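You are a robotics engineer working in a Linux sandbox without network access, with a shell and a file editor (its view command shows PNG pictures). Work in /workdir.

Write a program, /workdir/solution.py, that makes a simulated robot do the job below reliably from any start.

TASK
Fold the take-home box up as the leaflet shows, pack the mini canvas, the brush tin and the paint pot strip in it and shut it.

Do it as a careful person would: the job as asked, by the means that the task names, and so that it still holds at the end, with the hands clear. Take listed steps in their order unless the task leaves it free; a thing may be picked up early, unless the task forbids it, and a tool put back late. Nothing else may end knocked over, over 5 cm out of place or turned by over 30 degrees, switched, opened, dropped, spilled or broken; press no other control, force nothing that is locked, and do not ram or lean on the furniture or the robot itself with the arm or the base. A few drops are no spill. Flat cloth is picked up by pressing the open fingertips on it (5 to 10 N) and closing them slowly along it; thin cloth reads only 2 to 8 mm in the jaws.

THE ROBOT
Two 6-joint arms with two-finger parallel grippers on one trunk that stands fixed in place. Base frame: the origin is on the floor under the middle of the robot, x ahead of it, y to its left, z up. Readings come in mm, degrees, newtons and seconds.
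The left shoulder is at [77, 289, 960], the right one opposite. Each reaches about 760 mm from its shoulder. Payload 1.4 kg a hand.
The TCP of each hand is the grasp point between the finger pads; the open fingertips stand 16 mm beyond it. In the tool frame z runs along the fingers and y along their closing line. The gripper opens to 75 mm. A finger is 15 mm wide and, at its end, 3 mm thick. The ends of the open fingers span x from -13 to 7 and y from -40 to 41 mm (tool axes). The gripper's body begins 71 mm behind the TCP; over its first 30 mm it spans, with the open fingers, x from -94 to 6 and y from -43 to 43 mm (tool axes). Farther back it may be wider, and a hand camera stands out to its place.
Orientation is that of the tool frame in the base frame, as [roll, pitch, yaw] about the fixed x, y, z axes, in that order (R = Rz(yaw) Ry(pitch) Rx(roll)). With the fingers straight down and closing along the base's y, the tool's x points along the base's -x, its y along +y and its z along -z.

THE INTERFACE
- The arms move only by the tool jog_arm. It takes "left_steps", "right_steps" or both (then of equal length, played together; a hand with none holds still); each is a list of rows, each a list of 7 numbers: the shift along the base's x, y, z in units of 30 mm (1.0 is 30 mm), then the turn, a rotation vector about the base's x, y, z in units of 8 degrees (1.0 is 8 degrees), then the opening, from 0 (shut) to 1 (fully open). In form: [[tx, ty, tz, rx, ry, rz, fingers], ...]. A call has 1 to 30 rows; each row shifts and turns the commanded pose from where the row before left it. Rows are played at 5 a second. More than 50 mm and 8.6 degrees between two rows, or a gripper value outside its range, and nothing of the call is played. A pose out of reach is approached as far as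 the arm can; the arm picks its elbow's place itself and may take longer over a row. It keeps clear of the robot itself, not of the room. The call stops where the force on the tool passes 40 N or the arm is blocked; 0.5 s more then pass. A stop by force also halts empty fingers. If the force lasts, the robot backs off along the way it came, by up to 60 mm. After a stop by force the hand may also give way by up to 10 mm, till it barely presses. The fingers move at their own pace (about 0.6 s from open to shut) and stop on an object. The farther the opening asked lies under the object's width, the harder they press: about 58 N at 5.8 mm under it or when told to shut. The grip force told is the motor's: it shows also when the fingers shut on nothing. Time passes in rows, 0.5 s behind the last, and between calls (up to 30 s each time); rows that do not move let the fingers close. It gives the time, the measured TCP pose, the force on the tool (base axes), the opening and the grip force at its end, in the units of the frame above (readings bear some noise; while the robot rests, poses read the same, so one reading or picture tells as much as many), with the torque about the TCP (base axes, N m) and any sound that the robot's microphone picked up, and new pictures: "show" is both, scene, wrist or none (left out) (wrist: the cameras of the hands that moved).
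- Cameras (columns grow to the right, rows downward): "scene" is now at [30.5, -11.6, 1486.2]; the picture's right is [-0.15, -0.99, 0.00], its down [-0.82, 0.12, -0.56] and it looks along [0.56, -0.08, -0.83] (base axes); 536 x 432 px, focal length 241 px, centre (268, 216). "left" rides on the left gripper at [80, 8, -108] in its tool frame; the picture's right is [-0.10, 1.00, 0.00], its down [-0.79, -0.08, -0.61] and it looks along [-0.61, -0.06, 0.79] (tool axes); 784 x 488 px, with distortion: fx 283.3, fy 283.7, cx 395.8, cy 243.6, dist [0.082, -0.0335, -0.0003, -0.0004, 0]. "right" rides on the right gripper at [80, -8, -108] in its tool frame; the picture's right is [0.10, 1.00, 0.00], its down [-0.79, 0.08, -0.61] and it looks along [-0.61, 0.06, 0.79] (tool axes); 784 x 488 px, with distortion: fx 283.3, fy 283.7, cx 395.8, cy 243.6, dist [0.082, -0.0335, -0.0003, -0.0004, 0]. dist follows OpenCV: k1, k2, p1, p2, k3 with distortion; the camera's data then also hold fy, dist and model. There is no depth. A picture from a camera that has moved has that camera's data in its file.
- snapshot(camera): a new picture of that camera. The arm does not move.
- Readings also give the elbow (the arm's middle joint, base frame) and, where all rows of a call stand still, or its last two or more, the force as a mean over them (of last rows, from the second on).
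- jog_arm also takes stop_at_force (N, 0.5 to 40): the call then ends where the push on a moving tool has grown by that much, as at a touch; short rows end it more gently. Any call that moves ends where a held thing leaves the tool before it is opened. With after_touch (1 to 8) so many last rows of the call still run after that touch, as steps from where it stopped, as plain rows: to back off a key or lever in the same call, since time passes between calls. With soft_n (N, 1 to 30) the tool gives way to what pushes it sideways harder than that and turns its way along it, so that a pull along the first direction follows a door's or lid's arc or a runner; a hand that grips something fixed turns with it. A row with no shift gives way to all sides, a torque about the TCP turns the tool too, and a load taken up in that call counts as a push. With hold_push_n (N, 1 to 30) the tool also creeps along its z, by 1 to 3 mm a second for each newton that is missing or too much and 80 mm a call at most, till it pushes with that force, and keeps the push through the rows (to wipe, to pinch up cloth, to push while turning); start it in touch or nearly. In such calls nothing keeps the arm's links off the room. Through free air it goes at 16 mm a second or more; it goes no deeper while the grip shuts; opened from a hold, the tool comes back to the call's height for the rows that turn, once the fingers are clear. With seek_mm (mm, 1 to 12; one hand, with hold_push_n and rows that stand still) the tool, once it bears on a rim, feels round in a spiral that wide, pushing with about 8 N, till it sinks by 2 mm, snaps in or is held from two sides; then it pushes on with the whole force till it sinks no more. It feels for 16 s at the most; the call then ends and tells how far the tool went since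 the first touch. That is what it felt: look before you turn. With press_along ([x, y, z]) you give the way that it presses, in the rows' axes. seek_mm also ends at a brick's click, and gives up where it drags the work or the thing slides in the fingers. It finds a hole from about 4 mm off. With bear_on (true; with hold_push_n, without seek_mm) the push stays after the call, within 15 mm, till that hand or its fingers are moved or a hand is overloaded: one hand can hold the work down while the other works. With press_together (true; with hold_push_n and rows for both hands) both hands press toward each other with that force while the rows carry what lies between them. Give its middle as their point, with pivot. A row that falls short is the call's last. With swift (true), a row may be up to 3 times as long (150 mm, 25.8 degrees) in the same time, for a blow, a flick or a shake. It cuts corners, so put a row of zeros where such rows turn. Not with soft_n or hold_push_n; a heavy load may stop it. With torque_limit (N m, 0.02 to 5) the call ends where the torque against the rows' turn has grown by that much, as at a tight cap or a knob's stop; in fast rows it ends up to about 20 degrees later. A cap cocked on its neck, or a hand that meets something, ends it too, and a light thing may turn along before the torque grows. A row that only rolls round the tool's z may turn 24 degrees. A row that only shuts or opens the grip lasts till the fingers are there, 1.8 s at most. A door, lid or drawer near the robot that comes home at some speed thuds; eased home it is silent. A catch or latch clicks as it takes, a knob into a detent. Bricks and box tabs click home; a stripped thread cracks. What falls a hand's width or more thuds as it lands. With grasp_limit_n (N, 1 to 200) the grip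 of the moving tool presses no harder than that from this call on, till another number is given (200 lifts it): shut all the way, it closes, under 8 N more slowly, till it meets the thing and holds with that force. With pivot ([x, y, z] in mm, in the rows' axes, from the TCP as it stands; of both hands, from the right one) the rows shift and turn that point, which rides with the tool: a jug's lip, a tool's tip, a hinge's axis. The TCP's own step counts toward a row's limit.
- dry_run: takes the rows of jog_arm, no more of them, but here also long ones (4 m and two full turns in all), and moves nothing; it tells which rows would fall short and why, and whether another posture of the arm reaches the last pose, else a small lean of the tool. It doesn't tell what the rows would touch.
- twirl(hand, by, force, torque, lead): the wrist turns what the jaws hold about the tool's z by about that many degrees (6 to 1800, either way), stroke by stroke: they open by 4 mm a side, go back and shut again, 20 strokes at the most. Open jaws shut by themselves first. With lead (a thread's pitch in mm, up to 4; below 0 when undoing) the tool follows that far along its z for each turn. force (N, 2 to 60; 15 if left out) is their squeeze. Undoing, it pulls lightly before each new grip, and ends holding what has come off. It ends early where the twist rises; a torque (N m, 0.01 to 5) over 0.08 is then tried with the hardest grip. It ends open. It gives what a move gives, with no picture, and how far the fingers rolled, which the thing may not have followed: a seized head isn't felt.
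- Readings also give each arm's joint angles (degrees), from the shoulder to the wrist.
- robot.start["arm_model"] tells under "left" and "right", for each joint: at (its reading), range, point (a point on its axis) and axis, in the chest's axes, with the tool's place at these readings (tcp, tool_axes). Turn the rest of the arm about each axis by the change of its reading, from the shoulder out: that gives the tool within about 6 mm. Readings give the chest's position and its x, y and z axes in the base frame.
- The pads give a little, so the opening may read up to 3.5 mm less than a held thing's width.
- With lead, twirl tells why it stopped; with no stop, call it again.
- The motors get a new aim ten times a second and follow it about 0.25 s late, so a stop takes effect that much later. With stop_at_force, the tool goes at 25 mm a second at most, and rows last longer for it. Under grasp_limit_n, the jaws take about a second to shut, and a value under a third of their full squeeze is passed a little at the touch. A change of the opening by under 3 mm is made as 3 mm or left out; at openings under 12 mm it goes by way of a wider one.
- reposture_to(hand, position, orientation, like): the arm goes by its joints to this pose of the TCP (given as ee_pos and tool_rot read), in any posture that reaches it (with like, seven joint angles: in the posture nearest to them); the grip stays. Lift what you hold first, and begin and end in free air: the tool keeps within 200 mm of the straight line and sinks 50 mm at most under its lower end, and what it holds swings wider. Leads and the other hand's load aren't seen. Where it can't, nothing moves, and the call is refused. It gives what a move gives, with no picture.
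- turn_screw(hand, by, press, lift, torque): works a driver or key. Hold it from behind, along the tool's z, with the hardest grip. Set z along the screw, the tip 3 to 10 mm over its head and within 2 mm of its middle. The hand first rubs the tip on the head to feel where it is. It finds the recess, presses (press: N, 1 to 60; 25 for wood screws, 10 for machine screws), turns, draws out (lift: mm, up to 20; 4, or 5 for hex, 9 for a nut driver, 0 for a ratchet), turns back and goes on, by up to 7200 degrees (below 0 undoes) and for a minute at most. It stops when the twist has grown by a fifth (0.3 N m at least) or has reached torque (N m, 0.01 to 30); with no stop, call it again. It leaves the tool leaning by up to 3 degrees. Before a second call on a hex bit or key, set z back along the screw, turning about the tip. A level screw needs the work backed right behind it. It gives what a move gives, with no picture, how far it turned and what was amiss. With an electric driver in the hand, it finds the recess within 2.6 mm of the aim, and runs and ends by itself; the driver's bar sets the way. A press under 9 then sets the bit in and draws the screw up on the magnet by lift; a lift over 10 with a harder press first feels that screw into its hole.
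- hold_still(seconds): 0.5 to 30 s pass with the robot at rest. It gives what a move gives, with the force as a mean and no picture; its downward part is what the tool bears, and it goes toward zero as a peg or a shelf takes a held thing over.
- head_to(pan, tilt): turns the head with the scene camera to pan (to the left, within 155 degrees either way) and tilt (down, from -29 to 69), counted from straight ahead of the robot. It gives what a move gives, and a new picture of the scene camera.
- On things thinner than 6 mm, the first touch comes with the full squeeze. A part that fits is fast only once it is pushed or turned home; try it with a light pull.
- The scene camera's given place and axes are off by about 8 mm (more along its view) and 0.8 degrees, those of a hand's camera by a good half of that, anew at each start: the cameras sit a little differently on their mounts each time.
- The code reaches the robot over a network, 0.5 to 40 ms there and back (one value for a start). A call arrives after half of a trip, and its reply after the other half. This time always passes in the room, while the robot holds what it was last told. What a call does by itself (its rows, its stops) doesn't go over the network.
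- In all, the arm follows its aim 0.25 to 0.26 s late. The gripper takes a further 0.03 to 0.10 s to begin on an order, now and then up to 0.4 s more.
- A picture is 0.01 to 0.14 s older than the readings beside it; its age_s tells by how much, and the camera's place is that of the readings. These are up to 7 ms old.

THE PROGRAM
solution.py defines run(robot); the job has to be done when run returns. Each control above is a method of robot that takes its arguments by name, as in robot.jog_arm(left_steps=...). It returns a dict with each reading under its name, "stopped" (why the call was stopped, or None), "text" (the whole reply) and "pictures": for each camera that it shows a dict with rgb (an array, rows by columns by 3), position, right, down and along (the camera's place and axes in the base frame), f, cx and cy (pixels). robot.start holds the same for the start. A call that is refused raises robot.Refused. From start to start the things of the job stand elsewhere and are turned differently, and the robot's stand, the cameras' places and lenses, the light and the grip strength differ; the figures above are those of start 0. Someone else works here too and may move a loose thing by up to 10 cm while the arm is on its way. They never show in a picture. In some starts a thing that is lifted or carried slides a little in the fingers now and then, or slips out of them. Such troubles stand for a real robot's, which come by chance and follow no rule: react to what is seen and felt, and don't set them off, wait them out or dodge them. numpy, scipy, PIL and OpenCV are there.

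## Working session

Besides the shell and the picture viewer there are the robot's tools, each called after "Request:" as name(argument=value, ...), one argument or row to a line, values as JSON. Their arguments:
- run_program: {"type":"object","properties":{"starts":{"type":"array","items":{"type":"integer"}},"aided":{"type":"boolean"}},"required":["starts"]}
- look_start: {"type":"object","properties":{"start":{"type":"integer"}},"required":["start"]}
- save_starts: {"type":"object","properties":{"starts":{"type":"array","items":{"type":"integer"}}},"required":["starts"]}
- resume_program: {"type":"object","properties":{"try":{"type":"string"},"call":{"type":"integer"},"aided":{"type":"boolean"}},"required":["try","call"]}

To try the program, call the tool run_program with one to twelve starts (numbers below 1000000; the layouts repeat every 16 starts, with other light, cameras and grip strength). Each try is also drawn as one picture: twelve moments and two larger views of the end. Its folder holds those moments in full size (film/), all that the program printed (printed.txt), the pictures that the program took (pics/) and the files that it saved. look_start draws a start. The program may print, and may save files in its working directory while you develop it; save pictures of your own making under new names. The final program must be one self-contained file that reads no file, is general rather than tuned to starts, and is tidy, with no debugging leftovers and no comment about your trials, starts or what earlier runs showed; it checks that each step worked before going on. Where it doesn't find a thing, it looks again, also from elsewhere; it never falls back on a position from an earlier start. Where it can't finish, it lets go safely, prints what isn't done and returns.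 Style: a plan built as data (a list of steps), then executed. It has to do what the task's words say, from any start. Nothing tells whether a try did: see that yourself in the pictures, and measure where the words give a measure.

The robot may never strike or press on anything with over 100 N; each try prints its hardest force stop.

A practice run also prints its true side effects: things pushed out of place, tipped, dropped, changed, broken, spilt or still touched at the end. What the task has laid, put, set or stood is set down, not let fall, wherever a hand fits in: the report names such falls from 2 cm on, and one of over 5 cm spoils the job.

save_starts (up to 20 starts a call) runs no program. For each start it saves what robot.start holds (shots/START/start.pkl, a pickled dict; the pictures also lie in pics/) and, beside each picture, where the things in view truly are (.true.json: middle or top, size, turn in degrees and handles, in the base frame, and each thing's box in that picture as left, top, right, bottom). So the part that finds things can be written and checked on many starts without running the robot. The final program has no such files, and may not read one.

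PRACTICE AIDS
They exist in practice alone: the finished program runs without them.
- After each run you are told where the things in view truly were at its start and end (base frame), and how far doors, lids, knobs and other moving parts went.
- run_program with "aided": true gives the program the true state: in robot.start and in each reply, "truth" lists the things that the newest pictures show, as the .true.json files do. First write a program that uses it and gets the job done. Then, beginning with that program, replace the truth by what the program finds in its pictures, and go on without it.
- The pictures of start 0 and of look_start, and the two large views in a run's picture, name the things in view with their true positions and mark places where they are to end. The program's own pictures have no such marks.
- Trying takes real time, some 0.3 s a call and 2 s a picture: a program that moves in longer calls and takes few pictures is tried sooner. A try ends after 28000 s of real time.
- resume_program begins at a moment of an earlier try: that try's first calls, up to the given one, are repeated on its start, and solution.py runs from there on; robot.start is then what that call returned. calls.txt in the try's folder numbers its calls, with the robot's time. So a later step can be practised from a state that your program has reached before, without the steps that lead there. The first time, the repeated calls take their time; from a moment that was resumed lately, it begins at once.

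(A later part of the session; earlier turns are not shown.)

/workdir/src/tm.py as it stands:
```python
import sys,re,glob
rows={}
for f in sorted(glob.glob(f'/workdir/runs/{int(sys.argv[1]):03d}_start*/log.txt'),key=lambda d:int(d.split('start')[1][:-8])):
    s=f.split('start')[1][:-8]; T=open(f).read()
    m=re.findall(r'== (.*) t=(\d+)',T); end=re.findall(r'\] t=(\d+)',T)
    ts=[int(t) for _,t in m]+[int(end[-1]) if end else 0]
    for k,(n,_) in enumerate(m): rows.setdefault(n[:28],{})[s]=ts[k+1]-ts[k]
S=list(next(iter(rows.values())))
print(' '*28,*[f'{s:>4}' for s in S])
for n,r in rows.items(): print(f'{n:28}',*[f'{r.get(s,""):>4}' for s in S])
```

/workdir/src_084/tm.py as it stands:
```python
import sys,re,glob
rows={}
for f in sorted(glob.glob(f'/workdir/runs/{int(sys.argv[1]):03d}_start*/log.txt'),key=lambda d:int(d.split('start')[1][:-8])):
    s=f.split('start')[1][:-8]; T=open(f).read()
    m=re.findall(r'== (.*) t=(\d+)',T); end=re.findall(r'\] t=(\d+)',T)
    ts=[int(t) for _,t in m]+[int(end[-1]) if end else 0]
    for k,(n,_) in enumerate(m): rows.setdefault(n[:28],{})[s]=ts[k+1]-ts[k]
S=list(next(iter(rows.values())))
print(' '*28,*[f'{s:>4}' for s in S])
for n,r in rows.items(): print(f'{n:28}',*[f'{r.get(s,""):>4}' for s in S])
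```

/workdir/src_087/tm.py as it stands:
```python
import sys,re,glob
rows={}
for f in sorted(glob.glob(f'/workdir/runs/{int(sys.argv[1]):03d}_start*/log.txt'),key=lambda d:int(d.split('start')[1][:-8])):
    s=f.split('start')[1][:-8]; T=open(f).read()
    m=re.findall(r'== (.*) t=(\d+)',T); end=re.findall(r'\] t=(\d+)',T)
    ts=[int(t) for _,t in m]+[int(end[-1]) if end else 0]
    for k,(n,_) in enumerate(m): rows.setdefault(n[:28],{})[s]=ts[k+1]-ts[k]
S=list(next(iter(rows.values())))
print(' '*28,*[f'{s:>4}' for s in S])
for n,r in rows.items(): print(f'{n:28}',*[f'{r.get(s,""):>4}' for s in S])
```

Request:
run_program(
  starts=[48,49,50,51,52,53,54,55,56,57,58,62],
  aided=true,
)

```text
start 48: the program ran to its end; ended at 269 s after 171 calls; force stops 0; side effects: none; picture: runs/090_start48/film.png
truly, at the start (base frame, mm): take-home box middle [492.0, -295.0, 731.0], turned 171.0 degrees; mini canvas middle [486.0, 188.0, 738.0], turned 136.0 degrees; take-home box inside top [492.0, -296.0, 733.0], turned 171.0 degrees; brush tin middle [636.0, -44.0, 738.0], turned -51.0 degrees; paint pot strip middle [495.0, 9.0, 739.0], turned -96.0 degrees; take-home box right front ear middle [399.0, -161.0, 731.0], turned to -0.0 degrees (shut 90.0, open 0.0); take-home box right side middle [380.0, -277.0, 731.0], turned to -0.0 degrees (shut 90.0, open 0.0); take-home box front wall middle [511.0, -178.0, 731.0], turned to -0.0 degrees (shut 90.0, open 0.0); take-home box right back ear middle [362.0, -393.0, 731.0], turned to 0.0 degrees (shut 90.0, open 0.0); take-home box wall top middle [516.0, -148.0, 731.0], turned to -0.0 degrees (shut 90.0, open 0.0); take-home box inner wall middle [520.0, -119.0, 731.0], turned to -0.0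 degrees (shut 90.0, open 0.0); take-home box back wall middle [473.0, -411.0, 731.0], turned to -0.0 degrees (shut 90.0, open 0.0); take-home box left front ear middle [622.0, -196.0, 731.0], turned to -0.0 degrees (shut 90.0, open 0.0); take-home box right lid wing middle [353.0, -510.0, 731.0], turned to 0.0 degrees (shut 90.0, open 0.0); take-home box left side middle [604.0, -313.0, 731.0], turned to -0.0 degrees (shut 90.0, open 0.0)
truly, at the end (base frame, mm): take-home box middle [492.0, -295.0, 731.0], turned 171.0 degrees; mini canvas middle [486.0, 188.0, 738.0], turned 136.0 degrees; take-home box inside top [492.0, -296.0, 733.0], turned 171.0 degrees; brush tin middle [641.0, -40.0, 738.0], turned -51.0 degrees; paint pot strip middle [397.0, 215.0, 739.0], turned -95.0 degrees; take-home box right lid wing middle [353.0, -510.0, 731.0], turned to 0.0 degrees (shut 90.0, open 0.0); take-home box right back ear middle [362.0, -393.0, 731.0], turned to 0.0 degrees (shut 90.0, open 0.0); take-home box lid middle [456.0, -523.0, 731.0], turned to 0.0 degrees (shut 90.0, open 0.0); take-home box back wall middle [473.0, -411.0, 731.0], turned to -0.0 degrees (shut 90.0, open 0.0); take-home box right side middle [380.0, -277.0, 731.0], turned to -0.0 degrees (shut 90.0, open 0.0); take-home box lid flap middle [438.0, -630.0, 731.0], turned to 0.0 degrees (shut 90.0, open 0.0); take-home box left lid wing middle [556.0, -543.0, 731.0], turned to 0.0 degrees (shut 90.0, open 0.0); take-home box left back ear middle [585.0, -429.0, 731.0], turned to 0.0 degrees (shut 90.0, open 0.0); take-home box right front ear middle [399.0, -161.0, 731.0], turned to -0.0 degrees (shut 90.0, open 0.0); take-home box left side middle [604.0, -313.0, 731.0], turned to -0.0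 degrees (shut 90.0, open 0.0); take-home box front wall middle [511.0, -178.0, 731.0], turned to -0.0 degrees (shut 90.0, open 0.0)
truly, parts that move: take-home box right front ear turns from 90 (shut) to 0 (open) degrees: -0 at the start, -0 to -0 on the way, -0 at the end; take-home box right side turns from 90 (shut) to 0 (open) degrees: -0 at the start, -0 to -0 on the way, -0 at the end; take-home box front wall turns from 90 (shut) to 0 (open) degrees: -0 at the start, -0 to -0 on the way, -0 at the end; take-home box right back ear turns from 90 (shut) to 0 (open) degrees: 0 at the start, 0 to 0 on the way, 0 at the end; take-home box wall top turns from 90 (shut) to 0 (open) degrees: -0 at the start, -0 to -0 on the way, -0 at the end; take-home box inner wall turns from 90 (shut) to 0 (open) degrees: -0 at the start, -0 to -0 on the way, -0 at the end; take-home box back wall turns from 90 (shut) to 0 (open) degrees: -0 at the start, -0 to -0 on the way, -0 at the end; take-home box left front ear turns from 90 (shut) to 0 (open) degrees: -0 at the start, -0 to -0 on the way, -0 at the end
FAILED make room: Trouble('it did not come out right') [] t=269

start 49: the program ran to its end; ended at 1945 s after 1169 calls; force stops 1, the hardest at 40 N; side effects: none; picture: runs/090_start49/film.png
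truly, at the start (base frame, mm): take-home box middle [472.0, -267.0, 731.0], turned -175.0 degrees; mini canvas middle [437.0, 260.0, 738.0], turned -158.0 degrees; take-home box inside top [472.0, -269.0, 733.0], turned -175.0 degrees; brush tin middle [569.0, 20.0, 738.0], turned -160.0 degrees; paint pot strip middle [434.0, 66.0, 739.0], turned -140.0 degrees; take-home box right front ear middle [350.0, -159.0, 731.0], turned to -0.0 degrees (shut 90.0, open 0.0); take-home box right side middle [359.0, -276.0, 731.0], turned to 0.0 degrees (shut 90.0, open 0.0); take-home box inner wall middle [458.0, -90.0, 731.0], turned to -0.0 degrees (shut 90.0, open 0.0); take-home box front wall middle [462.0, -149.0, 731.0], turned to -0.0 degrees (shut 90.0, open 0.0); take-home box wall top middle [460.0, -120.0, 731.0], turned to -0.0 degrees (shut 90.0, open 0.0); take-home box right back ear middle [369.0, -394.0, 731.0], turned to 0.0 degrees (shut 90.0, open 0.0); take-home box left front ear middle [575.0, -141.0, 731.0], turned to -0.0 degrees (shut 90.0, open 0.0); take-home box back wall middle [482.0, -385.0, 731.0], turned to -0.0 degrees (shut 90.0, open 0.0); take-home box left side middle [585.0, -258.0, 731.0], turned to 0.0 degrees (shut 90.0, open 0.0)
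truly, at the end (base frame, mm): take-home box middle [400.0, -99.0, 731.0], turned -176.0 degrees; mini canvas middle [439.0, -105.0, 741.0], turned 95.0 degrees; take-home box inside top [400.0, -101.0, 733.0], turned -176.0 degrees; brush tin middle [385.0, -108.0, 741.0], turned 93.0 degrees; paint pot strip middle [342.0, -112.0, 742.0], turned -80.0 degrees; take-home box right back ear middle [347.0, -188.0, 759.0], turned to 94.4 degrees (shut 90.0, open 0.0); take-home box right side middle [313.0, -105.0, 758.0], turned to 88.6 degrees (shut 90.0, open 0.0); take-home box left back ear middle [462.0, -181.0, 758.0], turned to 94.8 degrees (shut 90.0, open 0.0); take-home box wall top middle [394.0, -11.0, 785.0], turned to 81.3 degrees (shut 90.0, open 0.0); take-home box back wall middle [407.0, -217.0, 732.0], turned to 0.1 degrees (shut 90.0, open 0.0); take-home box left side middle [486.0, -93.0, 758.0], turned to 90.1 degrees (shut 90.0, open 0.0); take-home box inner wall middle [394.0, -14.0, 759.0], turned to 97.9 degrees (shut 90.0, open 0.0); take-home box front wall middle [394.0, -7.0, 758.0], turned to 89.5 degrees (shut 90.0, open 0.0); take-home box right lid wing middle [336.0, -338.0, 752.0], turned to 98.3 degrees (shut 90.0, open 0.0); take-home box lid middle [415.0, -330.0, 732.0], turned to -0.1 degrees (shut 90.0, open 0.0); take-home box left lid wing middle [494.0, -328.0, 752.0], turned to 98.6 degrees (shut 90.0, open 0.0)
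truly, parts that move: take-home box right front ear turns from 90 (shut) to 0 (open) degrees: -0 at the start, -0 to 146.5 on the way, 89.9 at the end; take-home box right side turns from 90 (shut) to 0 (open) degrees: 0 at the start, 0 to 132.1 on the way, 88.6 at the end; take-home box inner wall turns from 90 (shut) to 0 (open) degrees: -0 at the start, -0 to 103 on the way, 97.9 at the end; take-home box front wall turns from 90 (shut) to 0 (open) degrees: -0 at the start, -3 to 94.6 on the way, 89.5 at the end; take-home box wall top turns from 90 (shut) to 0 (open) degrees: -0 at the start, -0.3 to 97.9 on the way, 81.3 at the end; take-home box right back ear turns from 90 (shut) to 0 (open) degrees: 0 at the start, 0 to 163.3 on the way, 94.4 at the end; take-home box left front ear turns from 90 (shut) to 0 (open) degrees: -0 at the start, -0 to 147.5 on the way, 89.6 at the end; take-home box back wall turns from 90 (shut) to 0 (open) degrees: -0 at the start, -2 to 2.4 on the way, 0.1 at the end
FAILED pack the paint pot strip: Trouble(Trouble('the paint pot strip is not where it seems')) [] t=1945

start 50: the program ran to its end; ended at 1292 s after 831 calls; force stops 3, the hardest at 40 N; side effects: none; picture: runs/090_start50/film.png
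truly, at the start (base frame, mm): take-home box middle [540.0, -190.0, 731.0], turned 153.0 degrees; mini canvas middle [454.0, 171.0, 738.0], turned -39.0 degrees; take-home box inside top [539.0, -191.0, 733.0], turned 153.0 degrees; brush tin middle [565.0, 235.0, 738.0], turned -8.0 degrees; paint pot strip middle [616.0, 61.0, 739.0], turned 130.0 degrees; take-home box right side middle [439.0, -138.0, 731.0], turned to 0.0 degrees (shut 90.0, open 0.0); take-home box right back ear middle [385.0, -243.0, 731.0], turned to 0.0 degrees (shut 90.0, open 0.0); take-home box right front ear middle [493.0, -34.0, 731.0], turned to -0.0 degrees (shut 90.0, open 0.0); take-home box right lid wing middle [341.0, -352.0, 731.0], turned to 0.0 degrees (shut 90.0, open 0.0); take-home box back wall middle [486.0, -295.0, 731.0], turned to -0.0 degrees (shut 90.0, open 0.0); take-home box front wall middle [593.0, -84.0, 731.0], turned to -0.0 degrees (shut 90.0, open 0.0)
truly, at the end (base frame, mm): take-home box middle [401.0, -102.0, 732.0], turned -179.0 degrees; mini canvas middle [438.0, 202.0, 738.0], turned -36.0 degrees; take-home box inside top [401.0, -104.0, 733.0], turned -179.0 degrees; brush tin middle [565.0, 235.0, 738.0], turned -8.0 degrees; paint pot strip middle [437.0, 301.0, 739.0], turned 131.0 degrees; take-home box right back ear middle [341.0, -190.0, 762.0], turned to 93.4 degrees (shut 90.0, open 0.0); take-home box right side middle [310.0, -104.0, 758.0], turned to 81.0 degrees (shut 90.0, open 0.0); take-home box left back ear middle [465.0, -187.0, 763.0], turned to 93.0 degrees (shut 90.0, open 0.0); take-home box back wall middle [404.0, -220.0, 732.0], turned to -0.0 degrees (shut 90.0, open 0.0); take-home box inner wall middle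 [398.0, -5.0, 789.0], turned to 58.8 degrees (shut 90.0, open 0.0); take-home box left side middle [492.0, -100.0, 758.0], turned to 79.8 degrees (shut 90.0, open 0.0); take-home box right front ear middle [336.0, -12.0, 762.0], turned to 84.1 degrees (shut 90.0, open 0.0); take-home box wall top middle [397.0, 21.0, 777.0], turned to 50.2 degrees (shut 90.0, open 0.0); take-home box lid middle [406.0, -333.0, 731.0], turned to 0.0 degrees (shut 90.0, open 0.0); take-home box left front ear middle [461.0, -11.0, 763.0], turned to 86.8 degrees (shut 90.0, open 0.0); take-home box front wall middle [398.0, 6.0, 753.0], turned to 52.7 degrees (shut 90.0, open 0.0)
truly, parts that move: take-home box right side turns from 90 (shut) to 0 (open) degrees: 0 at the start, -0.1 to 140.1 on the way, 81 at the end; take-home box right back ear turns from 90 (shut) to 0 (open) degrees: 0 at the start, -11.2 to 161.7 on the way, 93.4 at the end; take-home box right front ear turns from 90 (shut) to 0 (open) degrees: -0 at the start, -11.2 to 145.9 on the way, 84.1 at the end; take-home box right lid wing turns from 90 (shut) to 0 (open) degrees: 0 at the start, 0 to 0 on the way, -0 at the end; take-home box back wall turns from 90 (shut) to 0 (open) degrees: -0 at the start, -0.6 to 3.5 on the way, -0 at the end; take-home box front wall turns from 90 (shut) to 0 (open) degrees: -0 at the start, -4.6 to 93 on the way, 52.7 at the end; take-home box lid flap turns from 90 (shut) to 0 (open) degrees: 0 at the start, 0 to 0.1 on the way, 0.1 at the end; take-home box lid turns from 90 (shut) to 0 (open) degrees: 0 at the start, -0.5 to 1.5 on the way, 0 at the end
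FAILED fold the front wall up and roll it over the ears till the tabs click: Trouble('it did not come out right') [] t=1291

start 51: the program ran to its end; ended at 1444 s after 861 calls; force stops 3, the hardest at 40 N; side effects: none; picture: runs/090_start51/film.png
truly, at the start (base frame, mm): take-home box middle [417.0, -124.0, 731.0], turned 177.0 degrees; mini canvas middle [399.0, 162.0, 738.0], turned -160.0 degrees; take-home box inside top [417.0, -126.0, 733.0], turned 177.0 degrees; brush tin middle [417.0, 246.0, 738.0], turned 3.0 degrees; paint pot strip middle [281.0, 88.0, 739.0], turned -134.0 degrees; take-home box right side middle [304.0, -118.0, 731.0], turned to 0.0 degrees (shut 90.0, open 0.0); take-home box back wall middle [411.0, -242.0, 731.0], turned to -0.0 degrees (shut 90.0, open 0.0); take-home box right back ear middle [298.0, -235.0, 731.0], turned to 0.0 degrees (shut 90.0, open 0.0); take-home box inner wall middle [427.0, 54.0, 731.0], turned to -0.0 degrees (shut 90.0, open 0.0); take-home box wall top middle [425.0, 24.0, 731.0], turned to -0.0 degrees (shut 90.0, open 0.0); take-home box front wall middle [423.0, -6.0, 731.0], turned to -0.0 degrees (shut 90.0, open 0.0); take-home box right front ear middle [311.0, 0.0, 731.0], turned to -0.0 degrees (shut 90.0, open 0.0); take-home box left side middle [530.0, -130.0, 731.0], turned to 0.0 degrees (shut 90.0, open 0.0); take-home box left back ear middle [524.0, -247.0, 731.0], turned to 0.0 degrees (shut 90.0, open 0.0); take-home box lid middle [405.0, -355.0, 731.0], turned to 0.0 degrees (shut 90.0, open 0.0); take-home box right lid wing middle [302.0, -353.0, 731.0], turned to 0.0 degrees (shut 90.0, open 0.0)
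truly, at the end (base frame, mm): take-home box wall top middle [376.0, 3.0, 785.0], turned to 85.8 degrees (shut 90.0, open 0.0); take-home box front wall middle [376.0, 6.0, 758.0], turned to 89.5 degrees (shut 90.0, open 0.0); take-home box inner wall middle [376.0, -1.0, 759.0], turned to 93.4 degrees (shut 90.0, open 0.0); take-home box lid flap middle [376.0, -5.0, 756.0], turned to 85.4 degrees (shut 90.0, open 0.0); take-home box right side middle [290.0, -86.0, 758.0], turned to 90.1 degrees (shut 90.0, open 0.0); take-home box lid middle [377.0, -93.0, 781.0], turned to 94.4 degrees (shut 90.0, open 0.0); take-home box right lid wing middle [299.0, -91.0, 761.0], turned to 101.1 degrees (shut 90.0, open 0.0); take-home box right back ear middle [320.0, -175.0, 758.0], turned to 89.5 degrees (shut 90.0, open 0.0); take-home box back wall middle [378.0, -178.0, 758.0], turned to 87.8 degrees (shut 90.0, open 0.0); take-home box left side middle [463.0, -85.0, 758.0], turned to 89.7 degrees (shut 90.0, open 0.0); box leaflet middle [657.0, 44.0, 863.0], turned -90.0 degrees; figure leaflet middle [661.0, -425.0, 863.0], turned 90.0 degrees
truly, parts that move: take-home box right side turns from 90 (shut) to 0 (open) degrees: 0 at the start, 0 to 134.1 on the way, 90.1 at the end; take-home box back wall turns from 90 (shut) to 0 (open) degrees: -0 at the start, -1.5 to 90.6 on the way, 87.8 at the end; take-home box right back ear turns from 90 (shut) to 0 (open) degrees: 0 at the start, -0.1 to 162.1 on the way, 89.5 at the end; take-home box inner wall turns from 90 (shut) to 0 (open) degrees: -0 at the start, -0.1 to 109.3 on the way, 93.4 at the end; take-home box wall top turns from 90 (shut) to 0 (open) degrees: -0 at the start, -0.4 to 97.4 on the way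, 85.8 at the end; take-home box front wall turns from 90 (shut) to 0 (open) degrees: -0 at the start, -5.1 to 93.5 on the way, 89.5 at the end; take-home box right front ear turns from 90 (shut) to 0 (open) degrees: -0 at the start, -0.1 to 145.1 on the way, 89.6 at the end; take-home box left side turns from 90 (shut) to 0 (open) degrees: 0 at the start, 0 to 131.5 on the way, 89.7 at the end
END [] t=1443

start 52: the program ran to its end; ended at 1635 s after 963 calls; force stops 2, the hardest at 40 N; side effects: none; picture: runs/090_start52/film.png
truly, at the start (base frame, mm): take-home box middle [376.0, -212.0, 731.0], turned -176.0 degrees; mini canvas middle [424.0, 209.0, 738.0], turned 112.0 degrees; take-home box inside top [376.0, -214.0, 733.0], turned -176.0 degrees; brush tin middle [545.0, 243.0, 738.0], turned 159.0 degrees; paint pot strip middle [394.0, 104.0, 739.0], turned -175.0 degrees; take-home box front wall middle [369.0, -94.0, 731.0], turned to -0.0 degrees (shut 90.0, open 0.0); take-home box wall top middle [367.0, -64.0, 731.0], turned to -0.0 degrees (shut 90.0, open 0.0); take-home box inner wall middle [365.0, -35.0, 731.0], turned to -0.0 degrees (shut 90.0, open 0.0); take-home box right front ear middle [256.0, -102.0, 731.0], turned to -0.0 degrees (shut 90.0, open 0.0); take-home box right side middle [263.0, -219.0, 731.0], turned to -0.0 degrees (shut 90.0, open 0.0); take-home box left front ear middle [481.0, -88.0, 731.0], turned to -0.0 degrees (shut 90.0, open 0.0); take-home box left side middle [489.0, -205.0, 731.0], turned to 0.0 degrees (shut 90.0, open 0.0); take-home box back wall middle [383.0, -330.0, 731.0], turned to -0.0 degrees (shut 90.0, open 0.0); take-home box right back ear middle [271.0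, -336.0, 731.0], turned to 0.0 degrees (shut 90.0, open 0.0); take-home box left back ear middle [496.0, -322.0, 731.0], turned to 0.0 degrees (shut 90.0, open 0.0); take-home box lid middle [391.0, -443.0, 731.0], turned to 0.0 degrees (shut 90.0, open 0.0)
truly, at the end (base frame, mm): take-home box wall top middle [384.0, -24.0, 785.0], turned to 81.2 degrees (shut 90.0, open 0.0); take-home box front wall middle [383.0, -21.0, 758.0], turned to 89.5 degrees (shut 90.0, open 0.0); take-home box inner wall middle [384.0, -28.0, 759.0], turned to 97.9 degrees (shut 90.0, open 0.0); take-home box lid flap middle [384.0, -33.0, 756.0], turned to 85.4 degrees (shut 90.0, open 0.0); take-home box right back ear middle [344.0, -206.0, 758.0], turned to 89.5 degrees (shut 90.0, open 0.0); take-home box lid middle [393.0, -119.0, 781.0], turned to 94.4 degrees (shut 90.0, open 0.0); take-home box right side middle [306.0, -121.0, 758.0], turned to 89.9 degrees (shut 90.0, open 0.0); take-home box right lid wing middle [314.0, -124.0, 760.0], turned to 98.0 degrees (shut 90.0, open 0.0); take-home box back wall middle [401.0, -205.0, 758.0], turned to 87.8 degrees (shut 90.0, open 0.0); take-home box left side middle [478.0, -104.0, 758.0], turned to 89.7 degrees (shut 90.0, open 0.0); figure leaflet middle [711.0, -475.0, 863.0], turned 90.0 degrees; box leaflet middle [714.0, -16.0, 863.0], turned -91.0 degrees
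truly, parts that move: take-home box front wall turns from 90 (shut) to 0 (open) degrees: -0 at the start, -4.3 to 95.9 on the way, 89.5 at the end; take-home box wall top turns from 90 (shut) to 0 (open) degrees: -0 at the start, -0.3 to 98.5 on the way, 81.2 at the end; take-home box inner wall turns from 90 (shut) to 0 (open) degrees: -0 at the start, -0.1 to 104.6 on the way, 97.9 at the end; take-home box right front ear turns from 90 (shut) to 0 (open) degrees: -0 at the start, -0.1 to 144.2 on the way, 89.6 at the end; take-home box right side turns from 90 (shut) to 0 (open) degrees: -0 at the start, -0 to 134.1 on the way, 89.9 at the end; take-home box left front ear turns from 90 (shut) to 0 (open) degrees: -0 at the start, -0 to 148.1 on the way, 90.8 at the end; take-home box left side turns from 90 (shut) to 0 (open) degrees: 0 at the start, -0.3 to 126.8 on the way, 89.7 at the end; take-home box back wall turns from 90 (shut) to 0 (open) degrees: -0 at the start, -1.9 to 90.5 on the way, 87.8 at the end
END [] t=1634

start 53: the program ran to its end; ended at 1542 s after 903 calls; force stops 2, the hardest at 40 N; side effects: none; picture: runs/090_start53/film.png
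truly, at the start (base frame, mm): take-home box middle [397.0, -160.0, 731.0], turned -178.0 degrees; mini canvas middle [491.0, 243.0, 738.0], turned 142.0 degrees; take-home box inside top [397.0, -162.0, 733.0], turned -178.0 degrees; brush tin middle [503.0, 65.0, 738.0], turned -46.0 degrees; paint pot strip middle [343.0, 131.0, 739.0], turned -107.0 degrees; take-home box inner wall middle [390.0, 17.0, 731.0], turned to -0.0 degrees (shut 90.0, open 0.0); take-home box wall top middle [391.0, -12.0, 731.0], turned to -0.0 degrees (shut 90.0, open 0.0); take-home box right front ear middle [280.0, -47.0, 731.0], turned to -0.0 degrees (shut 90.0, open 0.0); take-home box right side middle [284.0, -165.0, 731.0], turned to 0.0 degrees (shut 90.0, open 0.0); take-home box front wall middle [392.0, -42.0, 731.0], turned to -0.0 degrees (shut 90.0, open 0.0); take-home box left front ear middle [505.0, -38.0, 731.0], turned to -0.0 degrees (shut 90.0, open 0.0); take-home box right back ear middle [289.0, -282.0, 731.0], turned to 0.0 degrees (shut 90.0, open 0.0); take-home box back wall middle [402.0, -278.0, 731.0], turned to -0.0 degrees (shut 90.0, open 0.0); box leaflet middle [691.0, 76.0, 863.0], turned -82.0 degrees; take-home box left side middle [510.0, -155.0, 731.0], turned to 0.0 degrees (shut 90.0, open 0.0); take-home box right lid wing middle [305.0, -399.0, 731.0], turned to 0.0 degrees (shut 90.0, open 0.0)
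truly, at the end (base frame, mm): take-home box wall top middle [374.0, -16.0, 785.0], turned to 82.2 degrees (shut 90.0, open 0.0); take-home box front wall middle [373.0, -13.0, 758.0], turned to 89.5 degrees (shut 90.0, open 0.0); take-home box inner wall middle [374.0, -20.0, 759.0], turned to 96.9 degrees (shut 90.0, open 0.0); take-home box lid flap middle [374.0, -24.0, 756.0], turned to 85.4 degrees (shut 90.0, open 0.0); take-home box right back ear middle [328.0, -196.0, 758.0], turned to 89.5 degrees (shut 90.0, open 0.0); take-home box lid middle [380.0, -111.0, 781.0], turned to 94.4 degrees (shut 90.0, open 0.0); take-home box right side middle [293.0, -110.0, 758.0], turned to 89.7 degrees (shut 90.0, open 0.0); take-home box right lid wing middle [298.0, -114.0, 760.0], turned to 89.3 degrees (shut 90.0, open 0.0); take-home box back wall middle [386.0, -197.0, 758.0], turned to 87.8 degrees (shut 90.0, open 0.0); take-home box left side middle [466.0, -98.0, 758.0], turned to 89.7 degrees (shut 90.0, open 0.0); box leaflet middle [691.0, 76.0, 863.0], turned -82.0 degrees
truly, parts that move: take-home box inner wall turns from 90 (shut) to 0 (open) degrees: -0 at the start, -0.1 to 109.1 on the way, 96.9 at the end; take-home box wall top turns from 90 (shut) to 0 (open) degrees: -0 at the start, -0.3 to 97.8 on the way, 82.2 at the end; take-home box right front ear turns from 90 (shut) to 0 (open) degrees: -0 at the start, -1.4 to 145.2 on the way, 89.6 at the end; take-home box right side turns from 90 (shut) to 0 (open) degrees: 0 at the start, 0 to 130.5 on the way, 89.7 at the end; take-home box front wall turns from 90 (shut) to 0 (open) degrees: -0 at the start, -1.8 to 94.3 on the way, 89.5 at the end; take-home box left front ear turns from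 90 (shut) to 0 (open) degrees: -0 at the start, -13.8 to 147.4 on the way, 90.9 at the end; take-home box right back ear turns from 90 (shut) to 0 (open) degrees: 0 at the start, -1.4 to 162.1 on the way, 89.5 at the end; take-home box back wall turns from 90 (shut) to 0 (open) degrees: -0 at the start, -1.9 to 90.6 on the way, 87.8 at the end
END [] t=1542

start 54: the program ran to its end; ended at 1336 s after 793 calls; force stops 1, the hardest at 40 N; side effects: none; picture: runs/090_start54/film.png
truly, at the start (base frame, mm): take-home box middle [351.0, -124.0, 731.0], turned 152.0 degrees; mini canvas middle [306.0, 176.0, 738.0], turned 157.0 degrees; take-home box inside top [350.0, -126.0, 733.0], turned 152.0 degrees; brush tin middle [402.0, 156.0, 738.0], turned 76.0 degrees; paint pot strip middle [472.0, 198.0, 739.0], turned -101.0 degrees; take-home box left side middle [451.0, -178.0, 731.0], turned to -0.0 degrees (shut 90.0, open 0.0); take-home box back wall middle [295.0, -228.0, 731.0], turned to -0.0 degrees (shut 90.0, open 0.0); take-home box front wall middle [407.0, -20.0, 731.0], turned to -0.0 degrees (shut 90.0, open 0.0); take-home box right side middle [252.0, -70.0, 731.0], turned to -0.0 degrees (shut 90.0, open 0.0); take-home box left back ear middle [395.0, -281.0, 731.0], turned to 0.0 degrees (shut 90.0, open 0.0); take-home box left front ear middle [506.0, -75.0, 731.0], turned to -0.0 degrees (shut 90.0, open 0.0); take-home box wall top middle [422.0, 6.0, 731.0], turned to -0.0 degrees (shut 90.0, open 0.0); take-home box right back ear middle [196.0, -174.0, 731.0], turned to 0.0 degrees (shut 90.0, open 0.0); take-home box right front ear middle [308.0, 33.0, 731.0], turned to -0.0 degrees (shut 90.0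, open 0.0); take-home box inner wall middle [436.0, 32.0, 731.0], turned to -0.0 degrees (shut 90.0, open 0.0); take-home box lid middle [241.0, -328.0, 731.0], turned to -0.0 degrees (shut 90.0, open 0.0)
truly, at the end (base frame, mm): take-home box wall top middle [369.0, -17.0, 785.0], turned to 84.2 degrees (shut 90.0, open 0.0); take-home box front wall middle [369.0, -14.0, 758.0], turned to 89.5 degrees (shut 90.0, open 0.0); take-home box inner wall middle [369.0, -21.0, 759.0], turned to 95.0 degrees (shut 90.0, open 0.0); take-home box lid flap middle [369.0, -26.0, 756.0], turned to 85.4 degrees (shut 90.0, open 0.0); take-home box right back ear middle [312.0, -194.0, 758.0], turned to 89.5 degrees (shut 90.0, open 0.0); take-home box right side middle [282.0, -106.0, 758.0], turned to 89.8 degrees (shut 90.0, open 0.0); take-home box lid middle [369.0, -113.0, 781.0], turned to 94.4 degrees (shut 90.0, open 0.0); take-home box right lid wing middle [290.0, -110.0, 760.0], turned to 98.0 degrees (shut 90.0, open 0.0); take-home box back wall middle [369.0, -198.0, 758.0], turned to 87.8 degrees (shut 90.0, open 0.0); take-home box left side middle [455.0, -105.0, 758.0], turned to 90.1 degrees (shut 90.0, open 0.0); box leaflet middle [660.0, 114.0, 863.0], turned -81.0 degrees; figure leaflet middle [661.0, -375.0, 863.0], turned 90.0 degrees
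truly, parts that move: take-home box left side turns from 90 (shut) to 0 (open) degrees: -0 at the start, -0 to 142.1 on the way, 90.1 at the end; take-home box back wall turns from 90 (shut) to 0 (open) degrees: -0 at the start, -0.4 to 90.6 on the way, 87.8 at the end; take-home box front wall turns from 90 (shut) to 0 (open) degrees: -0 at the start, -4.2 to 92.8 on the way, 89.5 at the end; take-home box right side turns from 90 (shut) to 0 (open) degrees: -0 at the start, -0 to 133.5 on the way, 89.8 at the end; take-home box left back ear turns from 90 (shut) to 0 (open) degrees: 0 at the start, -15.9 to 159.1 on the way, 89.5 at the end; take-home box left front ear turns from 90 (shut) to 0 (open) degrees: -0 at the start, -15.9 to 147.6 on the way, 89.6 at the end; take-home box wall top turns from 90 (shut) to 0 (open) degrees: -0 at the start, -0.3 to 98.3 on the way, 84.2 at the end; take-home box right back ear turns from 90 (shut) to 0 (open) degrees: 0 at the start, -0.1 to 163.7 on the way, 89.5 at the end
END [] t=1336

start 55: the program ran to its end; ended at 1659 s after 999 calls; force stops 2, the hardest at 40 N; side effects: none; picture: runs/090_start55/film.png
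truly, at the start (base frame, mm): take-home box middle [386.0, -205.0, 731.0], turned -168.0 degrees; mini canvas middle [400.0, 185.0, 738.0], turned -24.0 degrees; take-home box inside top [386.0, -206.0, 733.0], turned -168.0 degrees; brush tin middle [494.0, 116.0, 738.0], turned -85.0 degrees; paint pot strip middle [319.0, 74.0, 739.0], turned -110.0 degrees; take-home box front wall middle [362.0, -89.0, 731.0], turned to -0.0 degrees (shut 90.0, open 0.0); take-home box wall top middle [356.0, -60.0, 731.0], turned to -0.0 degrees (shut 90.0, open 0.0); take-home box right side middle [275.0, -228.0, 731.0], turned to -0.0 degrees (shut 90.0, open 0.0); take-home box right front ear middle [251.0, -113.0, 731.0], turned to -0.0 degrees (shut 90.0, open 0.0); take-home box inner wall middle [350.0, -31.0, 731.0], turned to -0.0 degrees (shut 90.0, open 0.0); take-home box left side middle [497.0, -182.0, 731.0], turned to 0.0 degrees (shut 90.0, open 0.0); take-home box left front ear middle [473.0, -66.0, 731.0], turned to -0.0 degrees (shut 90.0, open 0.0); take-home box back wall middle [410.0, -320.0, 731.0], turned to -0.0 degrees (shut 90.0, open 0.0); take-home box right back ear middle [299.0, -343.0, 731.0], turned to 0.0 degrees (shut 90.0, open 0.0); take-home box left back ear middle [521.0, -297.0, 731.0], turned to 0.0 degrees (shut 90.0, open 0.0); take-home box lid middle [433.0, -431.0, 731.0], turned to 0.0 degrees (shut 90.0, open 0.0)
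truly, at the end (base frame, mm): take-home box wall top middle [376.0, -25.0, 785.0], turned to 84.9 degrees (shut 90.0, open 0.0); take-home box front wall middle [375.0, -22.0, 758.0], turned to 89.5 degrees (shut 90.0, open 0.0); take-home box inner wall middle [376.0, -29.0, 759.0], turned to 94.3 degrees (shut 90.0, open 0.0); take-home box lid flap middle [377.0, -33.0, 756.0], turned to 85.4 degrees (shut 90.0, open 0.0); take-home box right back ear middle [339.0, -207.0, 758.0], turned to 89.5 degrees (shut 90.0, open 0.0); take-home box lid middle [387.0, -120.0, 781.0], turned to 94.4 degrees (shut 90.0, open 0.0); take-home box right side middle [300.0, -123.0, 758.0], turned to 89.7 degrees (shut 90.0, open 0.0); take-home box right lid wing middle [307.0, -126.0, 760.0], turned to 96.6 degrees (shut 90.0, open 0.0); take-home box back wall middle [397.0, -205.0, 758.0], turned to 87.8 degrees (shut 90.0, open 0.0); take-home box left side middle [472.0, -103.0, 758.0], turned to 89.7 degrees (shut 90.0, open 0.0); box leaflet middle [691.0, 83.0, 863.0], turned -88.0 degrees
truly, parts that move: take-home box front wall turns from 90 (shut) to 0 (open) degrees: -0 at the start, -1.5 to 93.6 on the way, 89.5 at the end; take-home box wall top turns from 90 (shut) to 0 (open) degrees: -0 at the start, -0.3 to 98.3 on the way, 84.9 at the end; take-home box right side turns from 90 (shut) to 0 (open) degrees: -0 at the start, -0 to 136.2 on the way, 89.7 at the end; take-home box right front ear turns from 90 (shut) to 0 (open) degrees: -0 at the start, -3.3 to 144.3 on the way, 89.6 at the end; take-home box inner wall turns from 90 (shut) to 0 (open) degrees: -0 at the start, -0 to 108.8 on the way, 94.3 at the end; take-home box left side turns from 90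 (shut) to 0 (open) degrees: 0 at the start, 0 to 131.7 on the way, 89.7 at the end; take-home box left front ear turns from 90 (shut) to 0 (open) degrees: -0 at the start, -1.1 to 148.1 on the way, 90.9 at the end; take-home box back wall turns from 90 (shut) to 0 (open) degrees: -0 at the start, -1.7 to 90.6 on the way, 87.8 at the end
END [] t=1658

start 56: the simulator could not run this start; take another

start 57: the simulator could not run this start; take another

start 58: the program ran to its end; ended at 1433 s after 857 calls; force stops 2, the hardest at 40 N; side effects: none; picture: runs/090_start58/film.png
truly, at the start (base frame, mm): take-home box middle [346.0, -82.0, 731.0], turned -173.0 degrees; mini canvas middle [264.0, 315.0, 738.0], turned 123.0 degrees; take-home box inside top [346.0, -84.0, 733.0], turned -173.0 degrees; brush tin middle [402.0, 279.0, 738.0], turned 113.0 degrees; paint pot strip middle [403.0, 147.0, 739.0], turned 165.0 degrees; take-home box right side middle [234.0, -96.0, 731.0], turned to 0.0 degrees (shut 90.0, open 0.0); take-home box right front ear middle [219.0, 21.0, 731.0], turned to -0.0 degrees (shut 90.0, open 0.0); take-home box front wall middle [331.0, 35.0, 731.0], turned to -0.0 degrees (shut 90.0, open 0.0); take-home box wall top middle [328.0, 65.0, 731.0], turned to -0.0 degrees (shut 90.0, open 0.0); take-home box inner wall middle [324.0, 94.0, 731.0], turned to -0.0 degrees (shut 90.0, open 0.0); take-home box right back ear middle [248.0, -213.0, 731.0], turned to 0.0 degrees (shut 90.0, open 0.0); take-home box back wall middle [360.0, -199.0, 731.0], turned to -0.0 degrees (shut 90.0, open 0.0); take-home box left side middle [458.0, -68.0, 731.0], turned to 0.0 degrees (shut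 90.0, open 0.0); take-home box left front ear middle [444.0, 49.0, 731.0], turned to -0.0 degrees (shut 90.0, open 0.0); take-home box left back ear middle [473.0, -185.0, 731.0], turned to 0.0 degrees (shut 90.0, open 0.0); take-home box right lid wing middle [273.0, -328.0, 731.0], turned to 0.0 degrees (shut 90.0, open 0.0)
truly, at the end (base frame, mm): take-home box wall top middle [370.0, -16.0, 785.0], turned to 82.3 degrees (shut 90.0, open 0.0); take-home box front wall middle [369.0, -12.0, 758.0], turned to 89.5 degrees (shut 90.0, open 0.0); take-home box inner wall middle [370.0, -19.0, 759.0], turned to 96.9 degrees (shut 90.0, open 0.0); take-home box lid flap middle [370.0, -24.0, 756.0], turned to 86.1 degrees (shut 90.0, open 0.0); take-home box lid middle [377.0, -110.0, 781.0], turned to 93.8 degrees (shut 90.0, open 0.0); take-home box right back ear middle [326.0, -196.0, 758.0], turned to 89.5 degrees (shut 90.0, open 0.0); take-home box right side middle [290.0, -111.0, 758.0], turned to 89.6 degrees (shut 90.0, open 0.0); take-home box right lid wing middle [298.0, -114.0, 761.0], turned to 98.3 degrees (shut 90.0, open 0.0); take-home box back wall middle [384.0, -196.0, 758.0], turned to 88.4 degrees (shut 90.0, open 0.0); take-home box left side middle [463.0, -97.0, 758.0], turned to 89.6 degrees (shut 90.0, open 0.0); box leaflet middle [670.0, 97.0, 863.0], turned -89.0 degrees; figure leaflet middle [661.0, -375.0, 863.0], turned 90.0 degrees
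truly, parts that move: take-home box right side turns from 90 (shut) to 0 (open) degrees: 0 at the start, 0 to 130.9 on the way, 89.6 at the end; take-home box right front ear turns from 90 (shut) to 0 (open) degrees: -0 at the start, -0 to 144.4 on the way, 89.6 at the end; take-home box front wall turns from 90 (shut) to 0 (open) degrees: -0 at the start, -1.2 to 93.9 on the way, 89.5 at the end; take-home box wall top turns from 90 (shut) to 0 (open) degrees: -0 at the start, -0.3 to 98.3 on the way, 82.3 at the end; take-home box inner wall turns from 90 (shut) to 0 (open) degrees: -0 at the start, -0.1 to 108.5 on the way, 96.9 at the end; take-home box right back ear turns from 90 (shut) to 0 (open) degrees: 0 at the start, -0.5 to 162 on the way, 89.5 at the end; take-home box back wall turns from 90 (shut) to 0 (open) degrees: -0 at the start, -1.1 to 90.5 on the way, 88.4 at the end; take-home box left side turns from 90 (shut) to 0 (open) degrees: 0 at the start, 0 to 126.1 on the way, 89.6 at the end
END [] t=1432

start 62: the program ran to its end; ended at 1326 s after 831 calls; force stops 1, the hardest at 40 N; side effects: none; picture: runs/090_start62/film.png
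truly, at the start (base frame, mm): take-home box middle [511.0, -311.0, 731.0], turned 167.0 degrees; mini canvas middle [490.0, 84.0, 738.0], turned 90.0 degrees; take-home box inside top [511.0, -313.0, 733.0], turned 167.0 degrees; brush tin middle [606.0, 17.0, 738.0], turned -131.0 degrees; paint pot strip middle [523.0, -66.0, 739.0], turned 179.0 degrees; take-home box right side middle [401.0, -285.0, 731.0], turned to 0.0 degrees (shut 90.0, open 0.0); take-home box right front ear middle [429.0, -171.0, 731.0], turned to -0.0 degrees (shut 90.0, open 0.0); take-home box right back ear middle [374.0, -399.0, 731.0], turned to 0.0 degrees (shut 90.0, open 0.0); take-home box front wall middle [539.0, -196.0, 731.0], turned to -0.0 degrees (shut 90.0, open 0.0); take-home box wall top middle [546.0, -167.0, 731.0], turned to -0.0 degrees (shut 90.0, open 0.0); take-home box back wall middle [484.0, -426.0, 731.0], turned to -0.0 degrees (shut 90.0, open 0.0); take-home box inner wall middle [553.0, -139.0, 731.0], turned to -0.0 degrees (shut 90.0, open 0.0); take-home box right lid wing middle [357.0, -516.0, 731.0], turned to 0.0 degrees (shut 90.0, open 0.0); take-home box left side middle [622.0, -338.0, 731.0], turned to 0.0 degrees (shut 90.0, open 0.0); take-home box lid middle [458.0, -536.0, 731.0], turned to 0.0 degrees (shut 90.0, open 0.0); take-home box left front ear middle [649.0, -223.0, 731.0], turned to -0.0 degrees (shut 90.0, open 0.0)
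truly, at the end (base frame, mm): take-home box middle [411.0, -91.0, 731.0], turned -176.0 degrees; mini canvas middle [481.0, 201.0, 738.0], turned 90.0 degrees; take-home box inside top [411.0, -93.0, 733.0], turned -176.0 degrees; brush tin middle [408.0, 209.0, 738.0], turned -78.0 degrees; paint pot strip middle [596.0, 186.0, 739.0], turned -172.0 degrees; take-home box right back ear middle [359.0, -181.0, 759.0], turned to 93.6 degrees (shut 90.0, open 0.0); take-home box right side middle [324.0, -96.0, 758.0], turned to 88.3 degrees (shut 90.0, open 0.0); take-home box left back ear middle [474.0, -174.0, 759.0], turned to 93.2 degrees (shut 90.0, open 0.0); take-home box wall top middle [406.0, -3.0, 786.0], turned to 69.9 degrees (shut 90.0, open 0.0); take-home box back wall middle [419.0, -209.0, 731.0], turned to 0.0 degrees (shut 90.0, open 0.0); take-home box inner wall middle [406.0, -7.0, 761.0], turned to 108.1 degrees (shut 90.0, open 0.0); take-home box left side middle [498.0, -85.0, 758.0], turned to 88.3 degrees (shut 90.0, open 0.0); take-home box front wall middle [405.0, 1.0, 758.0], turned to 89.8 degrees (shut 90.0, open 0.0); take-home box right lid wing middle [323.0, -332.0, 732.0], turned to 0.1 degrees (shut 90.0, open 0.0); take-home box lid middle [426.0, -322.0, 731.0], turned to -0.0 degrees (shut 90.0, open 0.0); take-home box left lid wing middle [528.0, -319.0, 732.0], turned to 1.1 degrees (shut 90.0, open 0.0)
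truly, parts that move: take-home box right side turns from 90 (shut) to 0 (open) degrees: 0 at the start, 0 to 135.3 on the way, 88.3 at the end; take-home box right front ear turns from 90 (shut) to 0 (open) degrees: -0 at the start, -1.9 to 144.3 on the way, 89.6 at the end; take-home box right back ear turns from 90 (shut) to 0 (open) degrees: 0 at the start, -1.8 to 162.4 on the way, 93.6 at the end; take-home box front wall turns from 90 (shut) to 0 (open) degrees: -0 at the start, -2.9 to 93.7 on the way, 89.8 at the end; take-home box wall top turns from 90 (shut) to 0 (open) degrees: -0 at the start, -0.1 to 98.3 on the way, 69.9 at the end; take-home box back wall turns from 90 (shut) to 0 (open) degrees: -0 at the start, -0.6 to 2.9 on the way, 0 at the end; take-home box inner wall turns from 90 (shut) to 0 (open) degrees: -0 at the start, -0 to 110.5 on the way, 108.1 at the end; take-home box right lid wing turns from 90 (shut) to 0 (open) degrees: 0 at the start, 0 to 0.2 on the way, 0.1 at the end
FAILED fold the front wall up and roll it over the ears till the tabs click: Trouble('it did not come out right') [] t=1325
```

```bash
cd /workdir/src; python3 tm.py 90; cut -c1-220 ../runs/090_start48/log.txt | head -60
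```

```text
                               48   49   50   51   52   53   54   55   58   62
find the blank and the thing    3    3    3    3    3    3    3    3    3    3
find the hands                  3    4    4    3    4    4    3    4    4    4
make room                     263   87   92   53   29   60   29   61    0  156
lay the blank straight              36   56   23   18   22   38   38   35   57
calibrate the left hand             22   22   22   22   22   21   22   22   22
calibrate the right hand            23   23   22   23   23   23   23   22   24
fold the far side up                63  110   65   80   50   47   53   97  112
fold the near side up              275  201   72   91   66  118  111  120  149
turn the near back ear in           75   72   54   53   70   69   75   62   71
turn the far back ear in            43   48   41   38   40   40   43   41   40
turn the far front ear in           40   39   38   36   36   36   40   35   42
turn the near front ear in          75   53   91   79   50   50   51   49   49
crease the wall top                 99   94   89   93   89   94   95   85  104
fold the front wall up and r       272  474  106  300  312  103  300  146  492
fold the flap in                    47        74   50   47   66   62   48     
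fold the far wing up                89        83   97  127   69   70   85     
fold the far wing in                43        37   39   35   37   37   50     
fold the near wing up              105       135  144  106  106  140  120     
fold the near wing in               39        60   41    0   36   40   35     
keep the near back ear in            0         0    0    0    0    0    0     
keep the far back ear in            80         0    0    0    0    0    0     
bring the tub within reach o        32        24   25   23   21   24   33     
pack the brush tin                  44        42   49   49   44   85   49     
pack the mini canvas                44        69   45   73   43   44   76     
pack the paint pot strip           305        61   96   58   59   56   49     
fold the back wall up                         67   69   65   74   66   59     
shut the lid                                 109  110  112  107  115  107     
== find the blank and the things to pack t=0
2 table 356.0 732.0 350.0 [253|97%] off=0.0,0.0,0.0  box=492,-295,731,171,0
== find the hands t=3
4 mount [  83.3    7.6 -113. ] was [  80.5    7.5 -106.9] 
5 aim [226|99%] l 2.8,-3.5,2.0,-18.8,-16.3,1.1 
6 mount [  74.6   -8.  -103.6] was [  81.3   -8.2 -108.9] 
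7 aim [163|69%] r -0.9,-3.7,1.2,-26.7,9.3,2.8 
== make room t=6
10 sight paint pot strip [-2. -2.  0.] 
10 carry left (0, 8, 0, 0) to [406. 216.  84.] at 500,8,84 true 495,9,739,84 
15 grip l 50,-295,6 e=1,-0,-1/-0,0,0 F=-3,0,-1 g=24.1/22 
21 down l 176,-487,8 e=1,-1,2/-0,-0,0 F=0,-0,6 g=24.1/23 
26 sight paint pot strip [1. 3. 1.] 
26 left it at 407,219,85 true 397,215,739,85 
35 sunk [16.] 
36 sunk [5.] 
38 lag [-7.  9.] 
53 sunk [16.] 
54 sunk [5.] 
56 lag [-10.   8.] 
71 sunk [8.] 
73 lag [4. 5.] 
74 lag [8. 2.] 
75 lag [ 9. -0.] 
90 sunk [5.] 
92 lag [5. 4.] 
93 lag [11.  1.] 
94 lag [12. -0.] 
108 sunk [16.] 
109 sunk [5.] 
111 lag [-7.  7.] 
112 lag [-3.  4.] 
127 sunk [16.] 
128 sunk [5.] 
130 lag [-10.   8.] 
145 sunk [16.] 
146 sunk [5.] 
148 lag [-8.  8.] 
162 sunk [16.] 
163 sunk [5.] 
165 lag [-7.  6.] 
Traceback (most recent call last):
  File "solution.py", line 2179, in dev
    perform(job, step)
    ~~~~~~~^^^^^^^^^^^
  File "solution.py", line 2018, in perform
    raise Trouble(trouble)
<run_path>.Trouble: it did not come out right
FAILED make room: Trouble('it did not come out right') [] t=269
real 02:02:03 - 02:08:18
```

```bash
cd /workdir/src; awk '/== bring the tub/,0' ../runs/090_start49/log.txt | cut -c1-200 | head -90
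```

```text
CKPT 21 944 == bring the tub within reach of both hands t=1520
950 aim [195|87%] r -0.4,-0.1,-0.1,-0.8,0.9,0.6 
961 look [427,351|82,86%] off=1.8,1.0,0.1 bearF:99/95 top:90/81 inner:90/98 flap:66/70 box=399,-99,732,184,0
CKPT 22 963 == pack the brush tin t=1552
966 look [347,502|78,84%] off=1.7,-0.3,0.1 top:90/81 inner:90/98 
968 sight brush tin [10.  6. -3.] 
968 carry left (0, -15, 0, 0) to [ 399. -110.  273.] at 428,328,20 true 412,324,738,21 
973 grip l -43,-423,8 e=-0,-0,1/0,0,0 F=-1,1,6 g=35.2/24 
979 down l 15,11,8 e=3,-1,-2/-1,-0,-0 F=1,-3,5 g=35.2/24 
984 sight brush tin [  -3.     5.  -180.4] 
984 left it at 396,-105,273 true 386,-107,741,93 
CKPT 23 984 == pack the mini canvas t=1596
988 look [369,517|81,86%] off=1.8,-0.3,0.0 top:90/81 inner:90/98 
990 sight mini canvas [1. 1. 0.] 
990 carry left (0, -15, 8, 0) to [ 451. -108.  273.] at 453,263,22 true 437,260,738,22 
995 grip l -64,-356,10 e=-1,1,-0/0,0,0 F=0,-1,4 g=49.6/24 
1001 down l -38,11,13 e=1,-2,-0/-0,-0,0 F=-2,2,7 g=49.2/21 
1006 sight mini canvas [   0.     4.  -178.4] 
1006 left it at 451,-104,275 true 438,-105,741,95 
CKPT 24 1006 == pack the paint pot strip t=1640
1011 look [424,353|82,87%] off=1.8,0.8,0.1 top:90/81 inner:90/98 
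1013 sight paint pot strip [ 1. -2.  0.] 
1013 carry right (0, -15, 8, 0) to [ 359. -114.  453.] at 452,111,12 true 440,112,739,12 
1018 grip r -47,-197,-1 e=6,7,-10/1,-1,-0 F=-1,-0,6 g=24.8/22 
1024 down r 58,19,4 e=4,4,-7/1,-1,-0 F=-1,-1,5 g=24.4/23 
1029 sight paint pot strip None 
1032 left it at 353,-109,99 true 342,-112,742,100 
1035 look [440,322|83,82%] off=1.3,0.9,0.0 top:90/81 inner:90/98 
1037 sight paint pot strip None 
1043 look [460,341|87,82%] off=1.0,1.2,0.1 top:90/81 inner:90/98 
1045 sight paint pot strip None 
1051 look [445,324|84,83%] off=1.2,1.0,0.1 top:90/81 inner:90/98 
1053 sight paint pot strip None 
1059 look [437,354|83,84%] off=1.2,1.1,0.0 top:90/81 inner:90/98 
1061 sight paint pot strip None 
1064 TROUBLE the paint pot strip is not where it seems 
1067 look [455,326|86,83%] off=1.2,1.0,0.1 top:90/81 inner:90/98 
1069 look [460,321|86,82%] off=1.3,1.1,0.1 top:90/81 inner:90/98 
1071 sight paint pot strip None 
1077 look [451,323|85,82%] off=1.2,1.0,0.1 top:90/81 inner:90/98 
1079 sight paint pot strip None 
1085 look [454,340|85,80%] off=1.1,1.3,0.1 top:90/81 inner:90/98 
1087 sight paint pot strip None 
1093 look [437,343|83,81%] off=1.0,1.5,0.1 top:90/81 inner:90/98 
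1095 sight paint pot strip None 
1098 TROUBLE the paint pot strip is not where it seems 
1101 look [436,321|83,83%] off=1.3,1.2,0.1 bearF:84/95 top:90/81 inner:90/98 flap:66/69 
1103 look [430,315|82,81%] off=1.2,0.8,0.1 bearF:84/95 top:90/81 inner:90/98 
1105 sight paint pot strip None 
1111 look [432,329|82,78%] off=1.3,1.0,0.1 bearF:84/95 top:90/81 inner:90/98 
1113 sight paint pot strip None 
1119 look [450,342|85,81%] off=1.1,1.4,0.1 bearF:84/95 top:90/81 inner:90/98 
1121 sight paint pot strip None 
1127 look [435,334|83,79%] off=1.3,1.4,0.1 bearF:84/95 top:90/81 inner:90/98 
1129 sight paint pot strip None 
1132 TROUBLE the paint pot strip is not where it seems 
1135 look [434,323|82,81%] off=1.4,0.9,0.0 top:90/81 inner:90/98 
1137 look [443,328|84,84%] off=1.1,1.1,0.1 top:90/81 inner:90/98 
1139 sight paint pot strip None 
1145 look [439,339|83,80%] off=1.1,1.4,0.1 top:90/81 inner:90/98 
1147 sight paint pot strip None 
1153 look [459,341|85,80%] off=1.1,1.6,0.1 top:90/81 inner:90/98 
1155 sight paint pot strip None 
1161 look [440,337|83,85%] off=1.3,1.3,-0.0 top:90/81 inner:90/98 
1163 sight paint pot strip None 
1166 TROUBLE the paint pot strip is not where it seems 
1169 look [461,310|87,79%] off=1.2,0.9,0.2 bearF:84/95 top:90/81 inner:90/98 
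Traceback (most recent call last):
  File "solution.py", line 2179, in dev
    perform(job, step)
    ~~~~~~~^^^^^^^^^^^
  File "solution.py", line 2018, in perform
    raise Trouble(trouble)
<run_path>.Trouble: the paint pot strip is not where it seems
FAILED pack the paint pot strip: Trouble(Trouble('the paint pot strip is not where it seems')) [] t=1945
real 02:00:32 - 03:12:51
```

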